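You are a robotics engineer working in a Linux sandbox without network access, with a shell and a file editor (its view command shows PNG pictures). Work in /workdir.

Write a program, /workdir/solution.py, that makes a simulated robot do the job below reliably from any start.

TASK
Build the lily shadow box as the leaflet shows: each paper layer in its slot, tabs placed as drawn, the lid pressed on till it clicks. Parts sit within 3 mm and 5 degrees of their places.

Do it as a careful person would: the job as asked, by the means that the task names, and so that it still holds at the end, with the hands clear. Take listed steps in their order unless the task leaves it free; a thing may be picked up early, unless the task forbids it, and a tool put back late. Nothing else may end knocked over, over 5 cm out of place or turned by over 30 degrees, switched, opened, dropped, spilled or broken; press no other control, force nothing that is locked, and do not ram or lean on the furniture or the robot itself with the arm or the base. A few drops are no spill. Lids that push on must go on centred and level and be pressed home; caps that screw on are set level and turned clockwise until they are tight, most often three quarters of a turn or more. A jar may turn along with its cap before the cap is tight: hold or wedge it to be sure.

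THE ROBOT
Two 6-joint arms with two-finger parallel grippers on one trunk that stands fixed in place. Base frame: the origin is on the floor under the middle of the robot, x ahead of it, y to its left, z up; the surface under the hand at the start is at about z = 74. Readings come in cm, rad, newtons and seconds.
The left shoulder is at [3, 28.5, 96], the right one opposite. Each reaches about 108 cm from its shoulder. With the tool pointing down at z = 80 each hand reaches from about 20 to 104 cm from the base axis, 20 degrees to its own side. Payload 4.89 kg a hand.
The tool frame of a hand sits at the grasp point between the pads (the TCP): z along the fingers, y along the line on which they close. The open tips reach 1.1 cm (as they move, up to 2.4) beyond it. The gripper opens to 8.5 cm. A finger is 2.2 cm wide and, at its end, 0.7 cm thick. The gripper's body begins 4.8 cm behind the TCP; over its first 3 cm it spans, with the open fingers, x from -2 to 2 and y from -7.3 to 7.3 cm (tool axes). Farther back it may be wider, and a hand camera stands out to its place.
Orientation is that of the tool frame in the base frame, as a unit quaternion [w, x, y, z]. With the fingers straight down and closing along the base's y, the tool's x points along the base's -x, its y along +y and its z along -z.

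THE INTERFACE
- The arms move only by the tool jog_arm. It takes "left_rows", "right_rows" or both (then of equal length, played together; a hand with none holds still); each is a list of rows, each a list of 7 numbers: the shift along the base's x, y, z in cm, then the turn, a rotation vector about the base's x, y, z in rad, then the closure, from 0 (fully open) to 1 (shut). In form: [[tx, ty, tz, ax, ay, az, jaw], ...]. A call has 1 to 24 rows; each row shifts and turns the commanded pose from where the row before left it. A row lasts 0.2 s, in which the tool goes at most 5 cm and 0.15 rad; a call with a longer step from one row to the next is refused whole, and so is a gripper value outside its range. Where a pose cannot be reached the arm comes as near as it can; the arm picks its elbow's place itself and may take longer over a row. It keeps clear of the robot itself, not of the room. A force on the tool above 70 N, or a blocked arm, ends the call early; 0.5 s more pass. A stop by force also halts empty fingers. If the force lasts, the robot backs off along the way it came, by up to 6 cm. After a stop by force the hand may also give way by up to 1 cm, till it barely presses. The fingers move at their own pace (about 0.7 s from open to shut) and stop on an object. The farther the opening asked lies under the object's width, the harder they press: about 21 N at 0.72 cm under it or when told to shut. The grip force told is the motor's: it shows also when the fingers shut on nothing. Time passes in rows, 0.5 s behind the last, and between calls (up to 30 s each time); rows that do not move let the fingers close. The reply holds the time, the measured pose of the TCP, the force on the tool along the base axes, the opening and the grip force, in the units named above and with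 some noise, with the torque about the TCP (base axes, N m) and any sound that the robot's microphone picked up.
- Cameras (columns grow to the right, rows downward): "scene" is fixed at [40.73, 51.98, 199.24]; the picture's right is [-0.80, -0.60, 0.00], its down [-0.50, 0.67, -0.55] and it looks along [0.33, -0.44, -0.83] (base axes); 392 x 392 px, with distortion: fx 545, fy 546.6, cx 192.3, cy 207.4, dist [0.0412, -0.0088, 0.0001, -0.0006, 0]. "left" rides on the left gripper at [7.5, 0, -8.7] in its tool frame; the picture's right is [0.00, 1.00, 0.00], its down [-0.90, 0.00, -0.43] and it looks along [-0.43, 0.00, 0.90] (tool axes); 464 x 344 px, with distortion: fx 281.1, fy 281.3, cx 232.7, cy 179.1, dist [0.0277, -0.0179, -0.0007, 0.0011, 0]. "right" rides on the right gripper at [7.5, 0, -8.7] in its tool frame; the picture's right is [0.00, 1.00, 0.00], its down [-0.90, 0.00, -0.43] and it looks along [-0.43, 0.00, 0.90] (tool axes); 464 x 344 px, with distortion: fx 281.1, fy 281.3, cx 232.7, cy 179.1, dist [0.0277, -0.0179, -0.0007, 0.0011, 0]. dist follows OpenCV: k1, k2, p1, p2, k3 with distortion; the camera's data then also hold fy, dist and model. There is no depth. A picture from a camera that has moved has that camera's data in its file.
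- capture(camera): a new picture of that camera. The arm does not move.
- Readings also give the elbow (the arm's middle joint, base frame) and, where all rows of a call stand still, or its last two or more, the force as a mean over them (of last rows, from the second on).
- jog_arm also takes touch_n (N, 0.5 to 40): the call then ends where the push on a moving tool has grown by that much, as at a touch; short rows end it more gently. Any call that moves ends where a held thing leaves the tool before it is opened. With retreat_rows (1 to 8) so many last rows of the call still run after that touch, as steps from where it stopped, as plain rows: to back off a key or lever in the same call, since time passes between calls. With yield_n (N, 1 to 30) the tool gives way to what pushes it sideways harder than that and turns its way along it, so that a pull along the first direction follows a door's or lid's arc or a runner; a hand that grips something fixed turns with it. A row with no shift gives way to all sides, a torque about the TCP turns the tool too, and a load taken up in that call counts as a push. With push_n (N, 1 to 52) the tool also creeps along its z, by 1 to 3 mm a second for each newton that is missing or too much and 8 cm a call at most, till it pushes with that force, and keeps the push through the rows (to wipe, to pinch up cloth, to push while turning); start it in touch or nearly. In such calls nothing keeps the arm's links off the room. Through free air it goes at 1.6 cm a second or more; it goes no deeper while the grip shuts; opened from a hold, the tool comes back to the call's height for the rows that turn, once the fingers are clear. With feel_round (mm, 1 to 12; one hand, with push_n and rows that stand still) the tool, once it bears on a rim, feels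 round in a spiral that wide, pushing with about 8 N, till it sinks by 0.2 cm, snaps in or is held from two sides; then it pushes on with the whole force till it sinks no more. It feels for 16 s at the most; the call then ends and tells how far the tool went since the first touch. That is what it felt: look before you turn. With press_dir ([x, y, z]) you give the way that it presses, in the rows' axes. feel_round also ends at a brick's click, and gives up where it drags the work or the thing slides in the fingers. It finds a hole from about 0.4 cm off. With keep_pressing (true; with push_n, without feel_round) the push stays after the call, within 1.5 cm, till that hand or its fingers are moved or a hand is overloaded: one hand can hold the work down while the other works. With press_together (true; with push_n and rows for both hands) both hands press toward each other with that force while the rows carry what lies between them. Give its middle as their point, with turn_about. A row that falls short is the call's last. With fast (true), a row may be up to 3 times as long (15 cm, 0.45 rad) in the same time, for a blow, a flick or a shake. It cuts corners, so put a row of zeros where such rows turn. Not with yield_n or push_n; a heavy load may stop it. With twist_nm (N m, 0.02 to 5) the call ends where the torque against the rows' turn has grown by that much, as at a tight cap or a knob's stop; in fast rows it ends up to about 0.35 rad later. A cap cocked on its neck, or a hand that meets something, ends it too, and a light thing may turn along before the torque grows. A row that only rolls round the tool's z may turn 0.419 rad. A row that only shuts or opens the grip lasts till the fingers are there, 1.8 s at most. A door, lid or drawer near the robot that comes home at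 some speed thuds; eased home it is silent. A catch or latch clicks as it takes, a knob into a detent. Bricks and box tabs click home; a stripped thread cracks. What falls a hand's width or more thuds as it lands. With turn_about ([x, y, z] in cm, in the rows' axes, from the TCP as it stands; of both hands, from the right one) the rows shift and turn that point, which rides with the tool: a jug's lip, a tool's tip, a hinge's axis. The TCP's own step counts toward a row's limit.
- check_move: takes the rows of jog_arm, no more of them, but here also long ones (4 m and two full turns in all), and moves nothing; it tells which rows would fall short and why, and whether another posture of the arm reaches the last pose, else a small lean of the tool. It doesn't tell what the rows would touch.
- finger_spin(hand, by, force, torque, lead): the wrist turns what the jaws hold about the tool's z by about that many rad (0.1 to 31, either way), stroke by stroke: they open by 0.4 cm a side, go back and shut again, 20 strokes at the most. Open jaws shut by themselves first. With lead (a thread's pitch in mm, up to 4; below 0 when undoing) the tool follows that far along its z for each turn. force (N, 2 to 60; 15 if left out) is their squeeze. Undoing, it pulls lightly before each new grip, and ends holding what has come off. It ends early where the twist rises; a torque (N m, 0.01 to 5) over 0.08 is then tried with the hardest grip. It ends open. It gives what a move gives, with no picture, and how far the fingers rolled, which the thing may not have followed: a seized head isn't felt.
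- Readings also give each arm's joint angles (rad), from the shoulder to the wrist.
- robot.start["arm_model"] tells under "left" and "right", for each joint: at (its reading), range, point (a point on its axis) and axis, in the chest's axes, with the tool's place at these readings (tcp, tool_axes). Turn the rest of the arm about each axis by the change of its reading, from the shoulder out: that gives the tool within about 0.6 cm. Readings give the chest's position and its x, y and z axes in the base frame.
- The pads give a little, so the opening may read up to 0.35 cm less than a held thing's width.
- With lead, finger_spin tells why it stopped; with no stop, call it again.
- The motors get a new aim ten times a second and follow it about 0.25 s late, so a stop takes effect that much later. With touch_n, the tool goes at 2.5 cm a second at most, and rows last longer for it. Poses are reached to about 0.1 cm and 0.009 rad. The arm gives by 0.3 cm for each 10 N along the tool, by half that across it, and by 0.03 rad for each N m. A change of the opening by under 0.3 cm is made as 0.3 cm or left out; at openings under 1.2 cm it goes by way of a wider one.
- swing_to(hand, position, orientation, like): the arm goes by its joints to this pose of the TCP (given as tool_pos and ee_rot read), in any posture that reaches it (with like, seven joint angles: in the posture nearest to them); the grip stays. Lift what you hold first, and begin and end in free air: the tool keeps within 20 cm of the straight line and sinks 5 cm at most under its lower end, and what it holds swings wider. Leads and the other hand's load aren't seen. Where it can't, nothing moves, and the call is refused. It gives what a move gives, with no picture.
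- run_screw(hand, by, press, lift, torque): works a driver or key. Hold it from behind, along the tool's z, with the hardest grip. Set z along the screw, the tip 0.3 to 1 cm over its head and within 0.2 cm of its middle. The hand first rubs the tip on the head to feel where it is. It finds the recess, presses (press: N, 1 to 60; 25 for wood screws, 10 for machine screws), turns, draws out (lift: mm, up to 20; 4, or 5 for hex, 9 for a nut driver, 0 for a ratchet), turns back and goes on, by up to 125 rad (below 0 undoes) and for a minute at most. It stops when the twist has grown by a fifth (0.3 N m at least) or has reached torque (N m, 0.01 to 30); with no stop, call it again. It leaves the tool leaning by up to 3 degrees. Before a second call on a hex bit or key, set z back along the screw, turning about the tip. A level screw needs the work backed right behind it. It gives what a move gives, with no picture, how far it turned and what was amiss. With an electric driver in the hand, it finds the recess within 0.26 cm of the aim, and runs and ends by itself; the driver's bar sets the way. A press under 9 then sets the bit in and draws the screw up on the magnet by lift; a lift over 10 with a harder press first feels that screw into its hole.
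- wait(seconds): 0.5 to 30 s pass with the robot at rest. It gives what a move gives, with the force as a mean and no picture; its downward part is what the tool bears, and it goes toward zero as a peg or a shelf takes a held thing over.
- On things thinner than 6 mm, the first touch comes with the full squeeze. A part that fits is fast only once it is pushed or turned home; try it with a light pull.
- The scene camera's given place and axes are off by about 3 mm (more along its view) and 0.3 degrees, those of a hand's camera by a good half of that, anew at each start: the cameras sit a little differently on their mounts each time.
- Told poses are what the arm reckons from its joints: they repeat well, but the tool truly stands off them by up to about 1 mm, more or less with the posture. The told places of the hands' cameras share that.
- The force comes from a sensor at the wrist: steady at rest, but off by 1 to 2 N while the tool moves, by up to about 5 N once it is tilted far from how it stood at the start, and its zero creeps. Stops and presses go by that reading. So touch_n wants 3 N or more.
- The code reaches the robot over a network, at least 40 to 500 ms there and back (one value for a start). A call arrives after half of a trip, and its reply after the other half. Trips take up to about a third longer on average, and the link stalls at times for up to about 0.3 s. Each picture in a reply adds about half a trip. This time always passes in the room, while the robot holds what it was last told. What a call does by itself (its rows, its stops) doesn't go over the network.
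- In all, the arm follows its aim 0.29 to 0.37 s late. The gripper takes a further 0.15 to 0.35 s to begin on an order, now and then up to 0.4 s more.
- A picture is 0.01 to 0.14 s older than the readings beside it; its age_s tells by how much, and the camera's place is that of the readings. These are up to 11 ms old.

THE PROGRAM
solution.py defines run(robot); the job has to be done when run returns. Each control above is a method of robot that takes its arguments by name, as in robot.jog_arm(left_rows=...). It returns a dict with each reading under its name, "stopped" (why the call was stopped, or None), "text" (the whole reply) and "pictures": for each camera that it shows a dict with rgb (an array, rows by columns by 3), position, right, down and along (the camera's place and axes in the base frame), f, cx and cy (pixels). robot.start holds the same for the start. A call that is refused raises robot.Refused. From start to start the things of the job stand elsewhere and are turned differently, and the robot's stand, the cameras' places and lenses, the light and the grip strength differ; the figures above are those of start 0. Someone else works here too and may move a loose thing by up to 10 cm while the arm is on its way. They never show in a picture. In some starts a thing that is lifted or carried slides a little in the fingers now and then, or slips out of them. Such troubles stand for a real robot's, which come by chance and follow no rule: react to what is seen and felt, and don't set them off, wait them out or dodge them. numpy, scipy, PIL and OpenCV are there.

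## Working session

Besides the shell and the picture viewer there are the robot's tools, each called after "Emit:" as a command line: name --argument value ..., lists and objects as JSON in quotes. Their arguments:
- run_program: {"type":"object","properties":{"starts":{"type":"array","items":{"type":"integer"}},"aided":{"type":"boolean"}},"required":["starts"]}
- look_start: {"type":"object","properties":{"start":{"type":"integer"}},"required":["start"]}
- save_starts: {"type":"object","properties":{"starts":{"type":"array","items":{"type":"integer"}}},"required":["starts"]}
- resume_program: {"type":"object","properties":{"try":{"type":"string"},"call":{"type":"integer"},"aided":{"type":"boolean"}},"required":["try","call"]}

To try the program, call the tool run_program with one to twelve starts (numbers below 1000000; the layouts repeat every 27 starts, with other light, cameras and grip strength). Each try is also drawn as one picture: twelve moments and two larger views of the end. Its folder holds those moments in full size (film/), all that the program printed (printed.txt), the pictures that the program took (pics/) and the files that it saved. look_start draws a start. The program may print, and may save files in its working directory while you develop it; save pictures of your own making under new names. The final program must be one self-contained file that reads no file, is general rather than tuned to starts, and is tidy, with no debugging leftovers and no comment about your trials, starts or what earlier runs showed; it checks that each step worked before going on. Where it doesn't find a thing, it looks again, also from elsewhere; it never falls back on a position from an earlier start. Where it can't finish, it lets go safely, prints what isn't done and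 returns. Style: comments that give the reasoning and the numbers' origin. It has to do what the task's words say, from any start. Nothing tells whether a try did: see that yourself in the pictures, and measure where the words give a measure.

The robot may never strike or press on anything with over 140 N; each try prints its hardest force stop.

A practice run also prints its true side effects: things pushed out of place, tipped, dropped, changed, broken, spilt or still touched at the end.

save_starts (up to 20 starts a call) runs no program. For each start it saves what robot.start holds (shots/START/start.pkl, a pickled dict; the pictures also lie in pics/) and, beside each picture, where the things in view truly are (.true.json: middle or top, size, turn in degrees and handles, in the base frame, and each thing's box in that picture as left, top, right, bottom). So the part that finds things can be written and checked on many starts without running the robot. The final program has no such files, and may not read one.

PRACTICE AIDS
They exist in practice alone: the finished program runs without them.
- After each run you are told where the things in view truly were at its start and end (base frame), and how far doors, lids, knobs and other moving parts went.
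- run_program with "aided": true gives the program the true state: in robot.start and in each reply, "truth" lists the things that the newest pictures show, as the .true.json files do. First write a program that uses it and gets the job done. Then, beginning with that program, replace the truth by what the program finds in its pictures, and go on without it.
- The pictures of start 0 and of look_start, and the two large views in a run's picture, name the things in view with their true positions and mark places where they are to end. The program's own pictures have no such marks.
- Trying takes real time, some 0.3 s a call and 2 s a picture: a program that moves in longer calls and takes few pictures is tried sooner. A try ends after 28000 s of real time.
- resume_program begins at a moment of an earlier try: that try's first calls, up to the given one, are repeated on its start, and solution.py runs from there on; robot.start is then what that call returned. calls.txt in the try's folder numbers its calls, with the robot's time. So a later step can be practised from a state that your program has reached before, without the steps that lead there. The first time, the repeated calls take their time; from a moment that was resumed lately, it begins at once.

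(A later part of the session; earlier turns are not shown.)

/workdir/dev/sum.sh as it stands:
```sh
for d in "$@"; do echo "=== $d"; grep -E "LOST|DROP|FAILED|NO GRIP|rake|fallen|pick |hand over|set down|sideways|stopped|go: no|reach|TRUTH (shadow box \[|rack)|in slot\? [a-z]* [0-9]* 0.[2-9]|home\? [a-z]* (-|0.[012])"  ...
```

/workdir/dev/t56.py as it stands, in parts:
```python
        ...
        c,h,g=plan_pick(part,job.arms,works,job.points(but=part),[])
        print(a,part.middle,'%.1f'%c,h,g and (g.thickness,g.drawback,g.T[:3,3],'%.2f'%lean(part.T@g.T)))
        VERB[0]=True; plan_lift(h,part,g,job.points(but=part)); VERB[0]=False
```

Emit:
run_program --starts '[1,2,3,6,7,8,11,18]' --aided true

```text
start 1: the program ran to its end; ended at 763 s after 308 calls; force stops 0; side effects: none; picture: runs/022_start1/film.png
truly, at the start (base frame, cm): shadow box middle [89.9, -4.8, 80.4], turned -112.0 degrees; black paper layer middle [73.9, -27.5, 81.6], turned -74.0 degrees; green paper layer middle [77.7, 25.9, 81.6], turned -118.0 degrees; yellow paper layer middle [85.4, -24.2, 81.6], turned -74.0 degrees; red paper layer middle [67.5, 31.3, 81.6], turned -118.0 degrees; pink paper layer middle [79.6, -25.9, 81.6], turned -74.0 degrees; teal paper layer middle [83.0, 23.1, 81.6], turned -118.0 degrees; blue paper layer middle [72.8, 28.5, 81.6], turned -118.0 degrees; cream paper layer middle [68.1, -29.2, 81.6], turned -74.0 degrees; shadow box lid middle [67.8, 4.2, 76.9], turned 115.0 degrees; slotted rack middle [75.3, 27.2, 75.1], turned -118.0 degrees
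truly, at the end (base frame, cm): shadow box middle [72.4, -0.1, 80.4], turned -90.0 degrees; black paper layer middle [73.3, -27.9, 81.6], turned -73.0 degrees; green paper layer middle [77.7, 25.9, 81.6], turned -118.0 degrees; yellow paper layer middle [85.5, -24.2, 81.6], turned -73.0 degrees; red paper layer middle [67.5, 31.3, 81.6], turned -118.0 degrees; pink paper layer middle [79.7, -26.0, 81.6], turned -73.0 degrees; teal paper layer middle [83.0, 23.1, 81.6], turned -118.0 degrees; blue paper layer middle [72.8, 28.5, 81.6], turned -118.0 degrees; cream paper layer middle [68.2, -16.7, 75.5], turned 10.0 degrees; shadow box lid middle [86.7, 42.0, 76.9], turned 150.0 degrees; slotted rack middle [75.3, 27.2, 75.1], turned -118.0 degrees
Not done: the cream layer can't be picked up. Not in place: cream layer, blue layer, teal layer, pink layer, red layer, yellow layer, green layer, black layer, lid.

start 2: the program ran to its end; ended at 1974 s after 721 calls; force stops 0; side effects: none; picture: runs/022_start2/film.png
truly, at the start (base frame, cm): shadow box middle [86.7, 1.5, 80.4], turned -95.0 degrees; black paper layer middle [71.4, -21.9, 81.6], turned -98.0 degrees; green paper layer middle [86.2, 35.3, 81.6], turned -71.0 degrees; yellow paper layer middle [83.3, -23.5, 81.6], turned -98.0 degrees; red paper layer middle [75.3, 31.5, 81.6], turned -71.0 degrees; pink paper layer middle [77.3, -22.7, 81.6], turned -98.0 degrees; teal paper layer middle [91.9, 37.3, 81.6], turned -71.0 degrees; blue paper layer middle [81.0, 33.5, 81.6], turned -71.0 degrees; cream paper layer middle [65.4, -21.1, 81.6], turned -98.0 degrees; shadow box lid middle [70.3, 5.8, 76.9], turned -61.0 degrees; slotted rack middle [74.1, -22.3, 75.1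], turned -98.0 degrees
truly, at the end (base frame, cm): shadow box middle [73.1, 0.1, 80.4], turned -90.0 degrees; black paper layer middle [71.4, -21.9, 81.6], turned -98.0 degrees; green paper layer middle [86.2, 35.3, 81.6], turned -71.0 degrees; yellow paper layer middle [83.3, -23.5, 81.6], turned -98.0 degrees; red paper layer middle [75.3, 31.5, 81.6], turned -71.0 degrees; pink paper layer middle [77.3, -22.7, 81.6], turned -98.0 degrees; teal paper layer middle [91.9, 37.3, 81.6], turned -71.0 degrees; blue paper layer middle [81.0, 33.5, 81.6], turned -71.0 degrees; cream paper layer middle [96.5, -18.1, 74.2], turned -5.0 degrees; shadow box lid middle [67.0, 20.1, 76.9], turned -90.0 degrees
Not done: the cream layer can't be picked up. Not in place: cream layer, blue layer, teal layer, pink layer, red layer, yellow layer, green layer, black layer, lid.

start 3: the program ran to its end; ended at 990 s after 463 calls; force stops 0; side effects: none; picture: runs/022_start3/film.png
truly, at the start (base frame, cm): shadow box middle [91.9, -7.2, 80.4], turned -143.0 degrees; black paper layer middle [77.6, -26.2, 81.6], turned -96.0 degrees; green paper layer middle [81.4, 26.0, 81.6], turned -85.0 degrees; yellow paper layer middle [89.5, -27.4, 81.6], turned -96.0 degrees; red paper layer middle [69.9, 25.0, 81.6], turned -85.0 degrees; pink paper layer middle [83.6, -26.8, 81.6], turned -96.0 degrees; teal paper layer middle [87.4, 26.5, 81.6], turned -85.0 degrees; blue paper layer middle [75.9, 25.5, 81.6], turned -85.0 degrees; cream paper layer middle [71.6, -25.6, 81.6], turned -96.0 degrees; shadow box lid middle [83.7, 8.8, 76.9], turned -171.0 degrees; slotted rack middle [78.6, 25.8, 75.1], turned -85.0 degrees
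truly, at the end (base frame, cm): shadow box middle [72.6, -0.1, 80.4], turned -89.0 degrees; black paper layer middle [77.6, -26.1, 81.6], turned -94.0 degrees; green paper layer middle [81.4, 26.0, 81.6], turned -85.0 degrees; yellow paper layer middle [89.3, -27.1, 81.6], turned -94.0 degrees; red paper layer middle [69.9, 25.0, 81.6], turned -85.0 degrees; pink paper layer middle [83.4, -26.6, 81.6], turned -94.0 degrees; teal paper layer middle [87.4, 26.5, 81.6], turned -85.0 degrees; blue paper layer middle [75.9, 25.5, 81.6], turned -85.0 degrees; cream paper layer middle [75.8, -0.1, 81.8], turned -89.0 degrees; shadow box lid middle [84.7, 44.0, 76.9], turned -180.0 degrees
Not done: practice ends, drops 4. Not in place: blue layer, teal layer, pink layer, red layer, yellow layer, green layer, black layer, lid.

start 6: the program ran to its end; ended at 1145 s after 503 calls; force stops 0; side effects: none; picture: runs/022_start6/film.png
truly, at the start (base frame, cm): shadow box middle [77.3, -3.2, 80.4], turned 84.0 degrees; black paper layer middle [71.1, -37.8, 81.6], turned -101.0 degrees; green paper layer middle [84.7, 17.9, 81.6], turned -109.0 degrees; yellow paper layer middle [82.8, -40.0, 81.6], turned -101.0 degrees; red paper layer middle [73.8, 21.6, 81.6], turned -109.0 degrees; pink paper layer middle [76.9, -38.9, 81.6], turned -101.0 degrees; teal paper layer middle [90.4, 15.9, 81.6], turned -109.0 degrees; blue paper layer middle [79.5, 19.7, 81.6], turned -109.0 degrees; cream paper layer middle [65.2, -36.6, 81.6], turned -101.0 degrees; shadow box lid middle [69.6, -18.9, 76.9], turned -6.0 degrees; slotted rack middle [82.1, 18.8, 75.1], turned -109.0 degrees
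truly, at the end (base frame, cm): shadow box middle [79.9, 0.0, 80.4], turned 90.0 degrees; black paper layer middle [71.1, -37.8, 81.6], turned -101.0 degrees; green paper layer middle [84.7, 17.9, 81.6], turned -109.0 degrees; yellow paper layer middle [82.9, -40.0, 81.6], turned -101.0 degrees; red paper layer middle [73.8, 21.6, 81.6], turned -109.0 degrees; pink paper layer middle [77.0, -38.9, 81.6], turned -101.0 degrees; teal paper layer middle [90.4, 15.9, 81.6], turned -109.0 degrees; blue paper layer middle [79.5, 19.7, 81.6], turned -109.0 degrees; cream paper layer middle [65.3, -2.0, 74.2], turned 25.0 degrees; shadow box lid middle [69.6, -18.9, 76.9], turned -6.0 degrees; slotted rack middle [73.8, -38.3, 75.1], turned -101.0 degrees
Not done: the cream layer can't be picked up. Not in place: cream layer, blue layer, teal layer, pink layer, red layer, yellow layer, green layer, black layer, lid.

start 7: the program ran to its end; ended at 793 s after 353 calls; force stops 0; side effects: none; picture: runs/022_start7/film.png
truly, at the start (base frame, cm): shadow box middle [88.2, -5.6, 80.4], turned 113.0 degrees; black paper layer middle [80.5, -28.0, 81.6], turned -73.0 degrees; green paper layer middle [89.6, 26.6, 81.6], turned -116.0 degrees; yellow paper layer middle [92.0, -24.5, 81.6], turned -73.0 degrees; red paper layer middle [79.3, 31.7, 81.6], turned -116.0 degrees; pink paper layer middle [86.2, -26.2, 81.6], turned -73.0 degrees; teal paper layer middle [95.0, 24.0, 81.6], turned -116.0 degrees; blue paper layer middle [84.6, 29.1, 81.6], turned -116.0 degrees; cream paper layer middle [74.8, -29.8, 81.6], turned -73.0 degrees; shadow box lid middle [69.8, 1.0, 76.9], turned -147.0 degrees
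truly, at the end (base frame, cm): shadow box middle [73.2, 1.8, 80.4], turned 90.0 degrees; black paper layer middle [79.9, -28.3, 81.6], turned -73.0 degrees; green paper layer middle [89.6, 26.6, 81.6], turned -116.0 degrees; yellow paper layer middle [92.0, -24.5, 81.6], turned -73.0 degrees; red paper layer middle [79.3, 31.7, 81.6], turned -116.0 degrees; pink paper layer middle [86.3, -26.2, 81.6], turned -73.0 degrees; teal paper layer middle [95.0, 24.0, 81.6], turned -116.0 degrees; blue paper layer middle [84.6, 29.1, 81.6], turned -116.0 degrees; cream paper layer middle [70.1, 1.8, 81.8], turned 90.0 degrees
Not done: practice ends, drops 4. Not in place: blue layer, teal layer, pink layer, red layer, yellow layer, green layer, black layer, lid.

start 8: the program ran to its end; ended at 564 s after 252 calls; force stops 0; side effects: none; picture: runs/022_start8/film.png
truly, at the start (base frame, cm): shadow box middle [85.1, 15.0, 80.4], turned -129.0 degrees; black paper layer middle [76.6, -19.6, 81.6], turned -101.0 degrees; green paper layer middle [83.8, 37.1, 81.6], turned -100.0 degrees; yellow paper layer middle [88.4, -21.8, 81.6], turned -101.0 degrees; red paper layer middle [72.4, 39.0, 81.6], turned -100.0 degrees; pink paper layer middle [82.5, -20.7, 81.6], turned -101.0 degrees; teal paper layer middle [89.7, 36.1, 81.6], turned -100.0 degrees; blue paper layer middle [78.3, 38.0, 81.6], turned -100.0 degrees; cream paper layer middle [70.7, -18.5, 81.6], turned -101.0 degrees; shadow box lid middle [67.1, 16.6, 76.9], turned -108.0 degrees; slotted rack middle [81.1, 37.5, 75.1], turned -100.0 degrees; slotted rack middle [79.3, -20.1, 75.1], turned -101.0 degrees
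truly, at the end (base frame, cm): shadow box middle [72.1, 2.1, 80.4], turned -88.0 degrees; black paper layer middle [76.6, -19.6, 81.6], turned -101.0 degrees; green paper layer middle [83.8, 37.1, 81.6], turned -100.0 degrees; yellow paper layer middle [88.4, -21.8, 81.6], turned -101.0 degrees; red paper layer middle [72.4, 39.0, 81.6], turned -100.0 degrees; pink paper layer middle [82.5, -20.7, 81.6], turned -101.0 degrees; teal paper layer middle [89.7, 36.1, 81.6], turned -100.0 degrees; blue paper layer middle [78.3, 38.0, 81.6], turned -100.0 degrees; cream paper layer middle [75.3, 2.2, 81.8], turned -88.0 degrees; shadow box lid middle [68.5, 24.1, 76.9], turned 180.0 degrees
Not done: practice ends, drops 4. Not in place: blue layer, teal layer, pink layer, red layer, yellow layer, green layer, black layer, lid.

start 11: the program ran to its end; ended at 359 s after 143 calls; force stops 0; side effects: none; picture: runs/022_start11/film.png
truly, at the start (base frame, cm): shadow box middle [88.1, -5.4, 80.4], turned -95.0 degrees; black paper layer middle [73.2, -26.1, 81.6], turned -116.0 degrees; green paper layer middle [77.5, 20.3, 81.6], turned -55.0 degrees; yellow paper layer middle [83.9, -31.4, 81.6], turned -116.0 degrees; red paper layer middle [68.1, 13.6, 81.6], turned -55.0 degrees; pink paper layer middle [78.5, -28.7, 81.6], turned -116.0 degrees; teal paper layer middle [82.4, 23.7, 81.6], turned -55.0 degrees; blue paper layer middle [73.0, 17.0, 81.6], turned -55.0 degrees; cream paper layer middle [67.8, -23.4, 81.6], turned -116.0 degrees; shadow box lid middle [73.0, -2.0, 76.9], turned -3.0 degrees; slotted rack middle [75.6, -27.3, 75.1], turned -116.0 degrees; slotted rack middle [75.3, 18.7, 75.1], turned -55.0 degrees
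truly, at the end (base frame, cm): shadow box middle [70.2, -4.2, 80.4], turned -90.0 degrees; black paper layer middle [73.2, -26.1, 81.6], turned -116.0 degrees; green paper layer middle [77.5, 20.3, 81.6], turned -55.0 degrees; yellow paper layer middle [83.9, -31.4, 81.6], turned -116.0 degrees; red paper layer middle [68.1, 13.6, 81.6], turned -55.0 degrees; pink paper layer middle [78.5, -28.7, 81.6], turned -116.0 degrees; teal paper layer middle [82.4, 23.7, 81.6], turned -55.0 degrees; blue paper layer middle [73.0, 17.0, 81.6], turned -55.0 degrees; cream paper layer middle [64.3, -40.1, 76.5], turned 48.0 degrees; shadow box lid middle [72.5, -46.0, 76.9], turned -30.0 degrees; slotted rack middle [75.6, -27.3, 75.1], turned -116.0 degrees
Not done: the cream layer is nowhere to be seen. Not in place: cream layer, blue layer, teal layer, pink layer, red layer, yellow layer, green layer, black layer, lid.

start 18: the program ran to its end; ended at 688 s after 304 calls; force stops 0; side effects: none; picture: runs/022_start18/film.png
truly, at the start (base frame, cm): shadow box middle [88.7, -0.1, 80.4], turned 34.0 degrees; black paper layer middle [76.2, -27.6, 81.6], turned -102.0 degrees; green paper layer middle [79.6, 22.9, 81.6], turned -76.0 degrees; yellow paper layer middle [88.0, -30.2, 81.6], turned -102.0 degrees; red paper layer middle [68.4, 20.1, 81.6], turned -76.0 degrees; pink paper layer middle [82.1, -28.9, 81.6], turned -102.0 degrees; teal paper layer middle [85.4, 24.4, 81.6], turned -76.0 degrees; blue paper layer middle [74.2, 21.6, 81.6], turned -76.0 degrees; cream paper layer middle [70.4, -26.4, 81.6], turned -102.0 degrees; shadow box lid middle [70.0, -6.0, 76.9], turned -120.0 degrees; slotted rack middle [78.9, -28.2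, 75.1], turned -102.0 degrees
truly, at the end (base frame, cm): shadow box middle [72.7, 0.0, 80.4], turned 90.0 degrees; black paper layer middle [76.4, -27.7, 81.6], turned -102.0 degrees; green paper layer middle [79.6, 22.9, 81.6], turned -76.0 degrees; yellow paper layer middle [88.0, -30.2, 81.6], turned -102.0 degrees; red paper layer middle [68.4, 20.1, 81.6], turned -76.0 degrees; pink paper layer middle [82.1, -28.9, 81.6], turned -102.0 degrees; teal paper layer middle [85.4, 24.4, 81.6], turned -76.0 degrees; blue paper layer middle [74.2, 21.6, 81.6], turned -76.0 degrees; cream paper layer middle [74.4, -16.9, 75.8], turned -142.0 degrees; shadow box lid middle [69.0, -48.1, 76.9], turned -90.0 degrees
Not done: the cream layer can't be picked up. Not in place: cream layer, blue layer, teal layer, pink layer, red layer, yellow layer, green layer, black layer, lid.
```

```bash
cd /workdir; sh dev/sum.sh runs/022_start1 runs/022_start2 runs/022_start6 runs/022_start11 runs/022_start18 | grep -v "LOST\|lid\|TRUTH shadow" | sed -E "s/array//g; s/ drawback//; s/fallen cream/F/; s/cream //" | awk '/rakes 0 cost inf None/{n++; if(n>1){skip=1; next}} /===/{n=0;skip=0} {if(skip&&$2=="F")next; skip=0; print}' | cut -c1-96
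```

```text
=== runs/022_start1
 79 TEST DROP [73.8 -11.7 105.4] width 0.0
106 F 2.0 sup 0.9 [68.5 -16.3 75.6] ERR [-0.0 0.0 0.1] tilt 79/79
106 rakes 2 cost inf ('left', ([63.5 , -20.9, 79.0]), ([-5.4, -5.9, 0.]), 'lean 0.0')
113 raked [58.2 -26.6 76.3] [2.8 4.8 8.9]
134 F 2.1 sup 0.9 [68.2 -16.4 75.6] ERR [-0. 0.0 0.1] tilt 79/79
134 rakes 2 cost inf ('left', ([63.4, -21.2, 79.0]), ([-5.0, -6.2 , 0.]), 'lean 0.0')
141 raked [58.6 -27.3 76.3] [3. 4.5 9.]
162 F 2.0 sup 0.9 [68.1 -16.5 75.6] ERR [-0.0 0.0 0.1] tilt 79/79
162 rakes 2 cost inf ('left', ([63.3, -21.3, 79.0]), ([-5.0, -6.2, 0.]), 'lean 0.0')
169 raked [58.5 -27.4 76.3] [2.6 3.4 8.1]
304 F 2.1 sup 0.9 [68.1 -16.6 75.6] ERR [-0.0 0.0 0.1] tilt 79/79
=== runs/022_start2
 22 PICK FAILED 3.2
105 [stopped: stopped in row 12 (right hand): the held thing left the tool; the commanded pose i
132 F 2.1 sup 0.9 [88.4 -7.6 74.3] ERR [-0.0 -0.0 0.1] tilt 90/90
132 rakes 1 cost inf ('left', ([87.9, -3.3, 77.0]), ([-0.1, 8. , 0.]), 'lean 0.3')
139 raked [87.7 4.5 76.3] [-0.7 -2.4 3.9]
160 F 2.1 sup 0.9 [88.7 -2.3 74.3] ERR [0.0 -0.0 0.1] tilt 90/90
160 rakes 2 cost 27.1 ('left', ([88.2 , 1.9, 77.0]), ([-0.0, 8. , 0.]), 'lean 0.3')
167 raked [88.2 9.8 76.7] [0. -3.3 8.2]
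188 F 2.1 sup 0.9 [89.2 3.5 74.3] ERR [0.1 -0.1 0.1] tilt 89/90
188 rakes 3 cost 12.0 None
188 pick left thick 2.4 3.8 cost 12.0 [4.2 0.1 -2.3] lean 0.2
199 PICK FAILED 4.2
220 F 2.1 sup 0.9 [89.0 3.6 74.3] ERR [0.0 -0.0 0.1] tilt 89/90
220 rakes 3 cost 12.0 None
220 pick left thick 2.4 3.8 cost 12.0 [4.2 0.1 -2.3] lean 0.2
229 hand over [79. 0. 101.] lean 0.6 0.9 to 0.4 2.0 False
243 hand over [79. 0. 101.] lean 0.6 0.7 to 0.4 0.8 True
261 TEST DROP [77.2 0.1 104.7] width 0.0
290 F 2.0 sup 0.9 [84.0 10.8 74.2] ERR [0.1 -0.0 0.0] tilt 89/90
290 rakes 3 cost 14.1 None
290 pick left thick 2.4 3.8 cost 14.1 [4.2 0.1 -2.3] lean 0.2
299 hand over [79. 0. 101.] lean 0.6 0.9 to 0.4 2.0 False
300 [stopped: stopped in row 21 (left hand): the held thing left the tool; the commanded pose is
327 F 2.1 sup 0.9 [87. -7.7 74.3] ERR [-0. -0.0 0.1] tilt 89/90
327 rakes 1 cost 12.7 None
327 pick right thick 2.4 3.0 cost 12.7 [4.2 -0.4 2.1] lean 0.0
336 hand over [79. 0. 101.] lean 0.8 0.7 to 0.4 2.0 False
351 hand over [79. 0. 101.] lean 0.4 0.8 to 0.4 0.8 True
368 TEST DROP [78.0 -6.8 103.9] width 0.0
397 F 2.1 sup 0.9 [87.6 -0.9 74.3] ERR [-0.0 -0.0 0.1] tilt 89/90
397 rakes 2 cost 27.8 ('left', ([91.3, 6.1, 76.9]), ([3.5, 7.1, 0.]), 'lean 0.3')
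404 raked [94.7 13.2 76.3] [-1.4 -2.8 5.4]
425 F 2.1 sup 0.9 [90.2 2.4 74.3] ERR [0.0 -0.0 0.1] tilt 89/90
425 rakes 3 cost 28.4 ('left', ([89.7, 8.0, 76.9]), ([-1.9, 7.7, 0.]), 'lean 0.0')
431 raked [87.8 15.8 76.6] [-1.1 1.8 6.6]
452 F 2.1 sup 0.9 [89.3 7.0 74.3] ERR [0.0 -0.1 0.1] tilt 89/90
452 rakes 3 cost 11.6 None
452 pick left thick 2.4 3.0 cost 11.6 [4.2 -0.4 -2.1] lean 0.0
461 hand over [79. 0. 101.] lean 0.9 0.6 to 0.4 2.0 False
476 hand over [79. 0. 101.] lean 0.6 0.7 to 0.4 0.8 True
493 TEST DROP [77.6 1.5 104.4] width 0.0
522 F 2.1 sup 0.9 [96.2 -2.7 74.3] ERR [0.0 -0.0 0.1] tilt 90/90
522 rakes 2 cost inf ('right', ([95.2, -8.7, 77.1]), ([-0.6, -7.9, 0.]), 'lean 0.3')
527 raked [94.6 -16.5 76.3] [0.2 3.4 4.5]
549 F 2.1 sup 0.9 [96.4 -7.7 74.3] ERR [0.0 -0.0 0.1] tilt 90/90
549 rakes 1 cost inf ('right', ([95.3, -13.7, 77.0]), ([-0.6, -7.9, 0.]), 'lean 0.3')
554 raked [94.7 -21.6 76.3] [1.9 2.3 3.6]
576 F 2.1 sup 0.9 [96.4 -13.3 74.3] ERR [0.0 -0.0 0.1] tilt 90/90
576 rakes 1 cost inf ('right', ([95.3, -19.3, 77.1]), ([-0.6, -7.9, 0.]), 'lean 0.3')
581 raked [94.7 -27.2 76.3] [0.6 3.7 4.9]
717 F 2.1 sup 0.9 [96.5 -18.2 74.3] ERR [0.0 -0.1 0.1] tilt 90/90
=== runs/022_start6
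 58 TEST DROP [67.9 -6.6 105.1] width 0.0
 77 F 1.8 sup 0.9 [80.9 -16.3 76.5] ERR [-0.0 -0.0 0.2] tilt 110/110
 85 F 2.0 sup 0.8 [80.9 -16.3 76.4] ERR [-0.0 -0.0 0.1] tilt 110/110
 85 rakes 4 cost 11.1 None
 85 pick right thick 2.4 3.8 cost 11.1 [4.2 -0.9 2.3] lean 0.1
 94 hand over [78.5 0. 101.] lean 0.9 0.7 to 0.4 2.0 False
109 hand over [78.5 0. 101.] lean 0.9 0.6 to 0.4 0.0 True
126 TEST DROP [75.0 -2.8 104.5] width 0.0
155 F 2.0 sup 0.8 [68.7 -3.0 74.2] ERR [-0.0 0.0 0.0] tilt 90/90
155 rakes 1 cost 11.1 None
155 pick right thick 2.4 3.0 cost 11.1 [4.2 -0.4 2.1] lean 0.0
164 hand over [78.5 0. 101.] lean 0.6 0.9 to 0.4 2.0 False
181 hand over [78.5 0. 101.] lean 0.4 0.8 to 0.4 0.8 True
200 TEST DROP [76.8 2.7 105.4] width 0.0
222 in slot? 9 0.5 sup 0.2 ERR [3.3 0.8 -7.9] tilt 0/37
222 F 1.1 sup 0.5 [77.2 -0.1 88.9] ERR [0.1 0.6 -0.8] tilt 144/37
230 in slot? 7 0.3 sup 0.2 ERR [2.3 0.7 -7.9] tilt 0/37
230 F 1.3 sup 0.8 [77.0 -0.7 89.9] ERR [-0.0 0.0 0.1] tilt 37/37
241 in slot? 5 0.5 sup 0.3 ERR [1.4 0.7 -8.0] tilt 0/37
249 F 1.3 sup 0.8 [77.0 -0.7 89.9] ERR [-0.0 0.0 0.1] tilt 37/37
249 pick right thick 0.4 0.0 cost 1.2 [3.9 1.1 0.] lean 0.6
260 TEST DROP [75.5 -2.5 107.2] width 0.0
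288 F 2.1 sup 0.9 [66.2 1.7 74.3] ERR [0.0 -0.0 0.1] tilt 90/90
288 rakes 2 cost inf ('left', ([67.2, -2.1, 76.9]), ([2.0, -7.7, 0.]), 'lean 0.0')
293 raked [69.2 -9.7 76.3] [-2.7 6. 9.8]
314 F 2.1 sup 0.9 [67.2 -1.2 74.3] ERR [-0.1 -0.0 0.1] tilt 90/90
314 rakes 2 cost inf ('left', ([62.9, -6.5, 76.9]), ([-4.3, -6.6, 0.]), 'lean 0.0')
321 raked [58.7 -13.2 76.3] [1.9 4.4 8.]
342 F 2.1 sup 0.9 [66.2 -3.5 74.3] ERR [-0.0 -0.0 0.1] tilt 90/90
342 rakes 1 cost 28.1 None
342 pick right thick 2.4 4.3 cost 28.1 [4.2 0.9 -1.8] lean 0.6
354 PICK FAILED 4.1
376 F 2.1 sup 0.9 [66.0 -4.1 74.3] ERR [-0.0 -0.0 0.1] tilt 90/90
376 rakes 2 cost inf ('left', ([63.5, 1.1, 76.9]), ([-3.4, 7.2, 0.]), 'lean 0.0')
383 raked [60.3 8.3 76.3] [2.5 -4.6 9.]
499 F 2.0 sup 0.9 [65.2 -1.9 74.3] ERR [-0.0 0.0 0.1] tilt 90/90
=== runs/022_start11
 74 TEST DROP [69.0 -18.7 104.9] width 0.0
139 F 0.8 sup 0.2 [62.2 -38.0 77.3] ERR [-2.0 2.0 0.8] tilt 120/112
=== runs/022_start18
 75 TEST DROP [69.5 -14.9 105.0] width 0.0
102 F 2.0 sup 0.9 [74.7 -16.7 75.9] ERR [-0.0 -0.0 0.1] tilt 82/83
102 rakes 3 cost inf ('left', ([66.8 , -15.6, 78.3]), ([-7.9, 0.4, 0.]), 'lean 0.0')
109 raked [59.0 -15.2 76.4] [4.3 -1.3 6.6]
130 F 1.9 sup 0.9 [74.6 -16.8 75.9] ERR [0.0 0.0 0.1] tilt 82/83
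130 rakes 3 cost inf ('left', ([66.6, -15.6, 78.3]), ([-7.9, 0.5, 0.]), 'lean 0.0')
137 raked [58.9 -15.1 76.4] [5.9 -1.9 7.8]
158 F 2.0 sup 0.9 [74.4 -16.9 75.9] ERR [0.0 -0.0 0.1] tilt 82/83
158 rakes 3 cost inf ('left', ([66.4, -15.7, 78.3]), ([-7.9, 0.5, 0.]), 'lean 0.0')
165 raked [58.8 -15.2 76.4] [5.1 -1. 7.5]
300 F 2.0 sup 0.9 [74.3 -16.9 75.9] ERR [-0.0 -0.0 0.1] tilt 82/83
```

```bash
cd /workdir; wc -l src/*.py dev/*.py; ls runs | tail -30
```

```text
    75 src/10_geometry.py
   217 src/20_shapes.py
   431 src/30_vision.py
   208 src/40_arm.py
   267 src/45_grips.py
   124 src/50_plan.py
   708 src/60_job.py
    39 dev/base.py
    24 dev/drop.py
    24 dev/drop2.py
    53 dev/dry.py
    31 dev/e1.py
    29 dev/e2.py
    34 dev/e3.py
    44 dev/e4.py
    11 dev/e5.py
    26 dev/exp1.py
    11 dev/exp2.py
    35 dev/falls.py
    61 dev/hook.py
    43 dev/kin.py
    26 dev/layouts.py
    11 dev/mont.py
    11 dev/pics.py
     3 dev/rot.py
    54 dev/rp.py
    11 dev/shots.py
     6 dev/sub.py
    17 dev/survey.py
    17 dev/survey2.py
     7 dev/t1.py
    23 dev/t10.py
    36 dev/t11.py
    16 dev/t12.py
    23 dev/t13.py
    42 dev/t14.py
    20 dev/t15.py
     7 dev/t16.py
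     8 dev/t17.py
    16 dev/t18.py
    29 dev/t19.py
    10 dev/t2.py
    26 dev/t20.py
     9 dev/t3.py
    16 dev/t30.py
    17 dev/t31.py
    19 dev/t32.py
     8 dev/t33.py
    37 dev/t34.py
    14 dev/t35.py
    17 dev/t36.py
    32 dev/t4.py
    21 dev/t40.py
    19 dev/t41.py
    12 dev/t42.py
    10 dev/t5.py
    40 dev/t50.py
    13 dev/t51.py
     5 dev/t52.py
     7 dev/t53.py
    27 dev/t54.py
     9 dev/t55.py
    14 dev/t56.py
     7 dev/t57.py
    30 dev/t6.py
    36 dev/t7.py
     7 dev/t8.py
    26 dev/t9.py
    15 dev/vis0.py
    45 dev/vt.py
  3426 total
019_start12
019_start13
019_start14
019_start15
019_start4
019_start9
020_start12
020_start13
020_start14
020_start16
020_start17
020_start19
020_start20
020_start25
021_start12
021_start19
021_start20
021_start21
021_start22
021_start24
021_start25
021_start26
022_start1
022_start11
022_start18
022_start2
022_start3
022_start6
022_start7
022_start8
```

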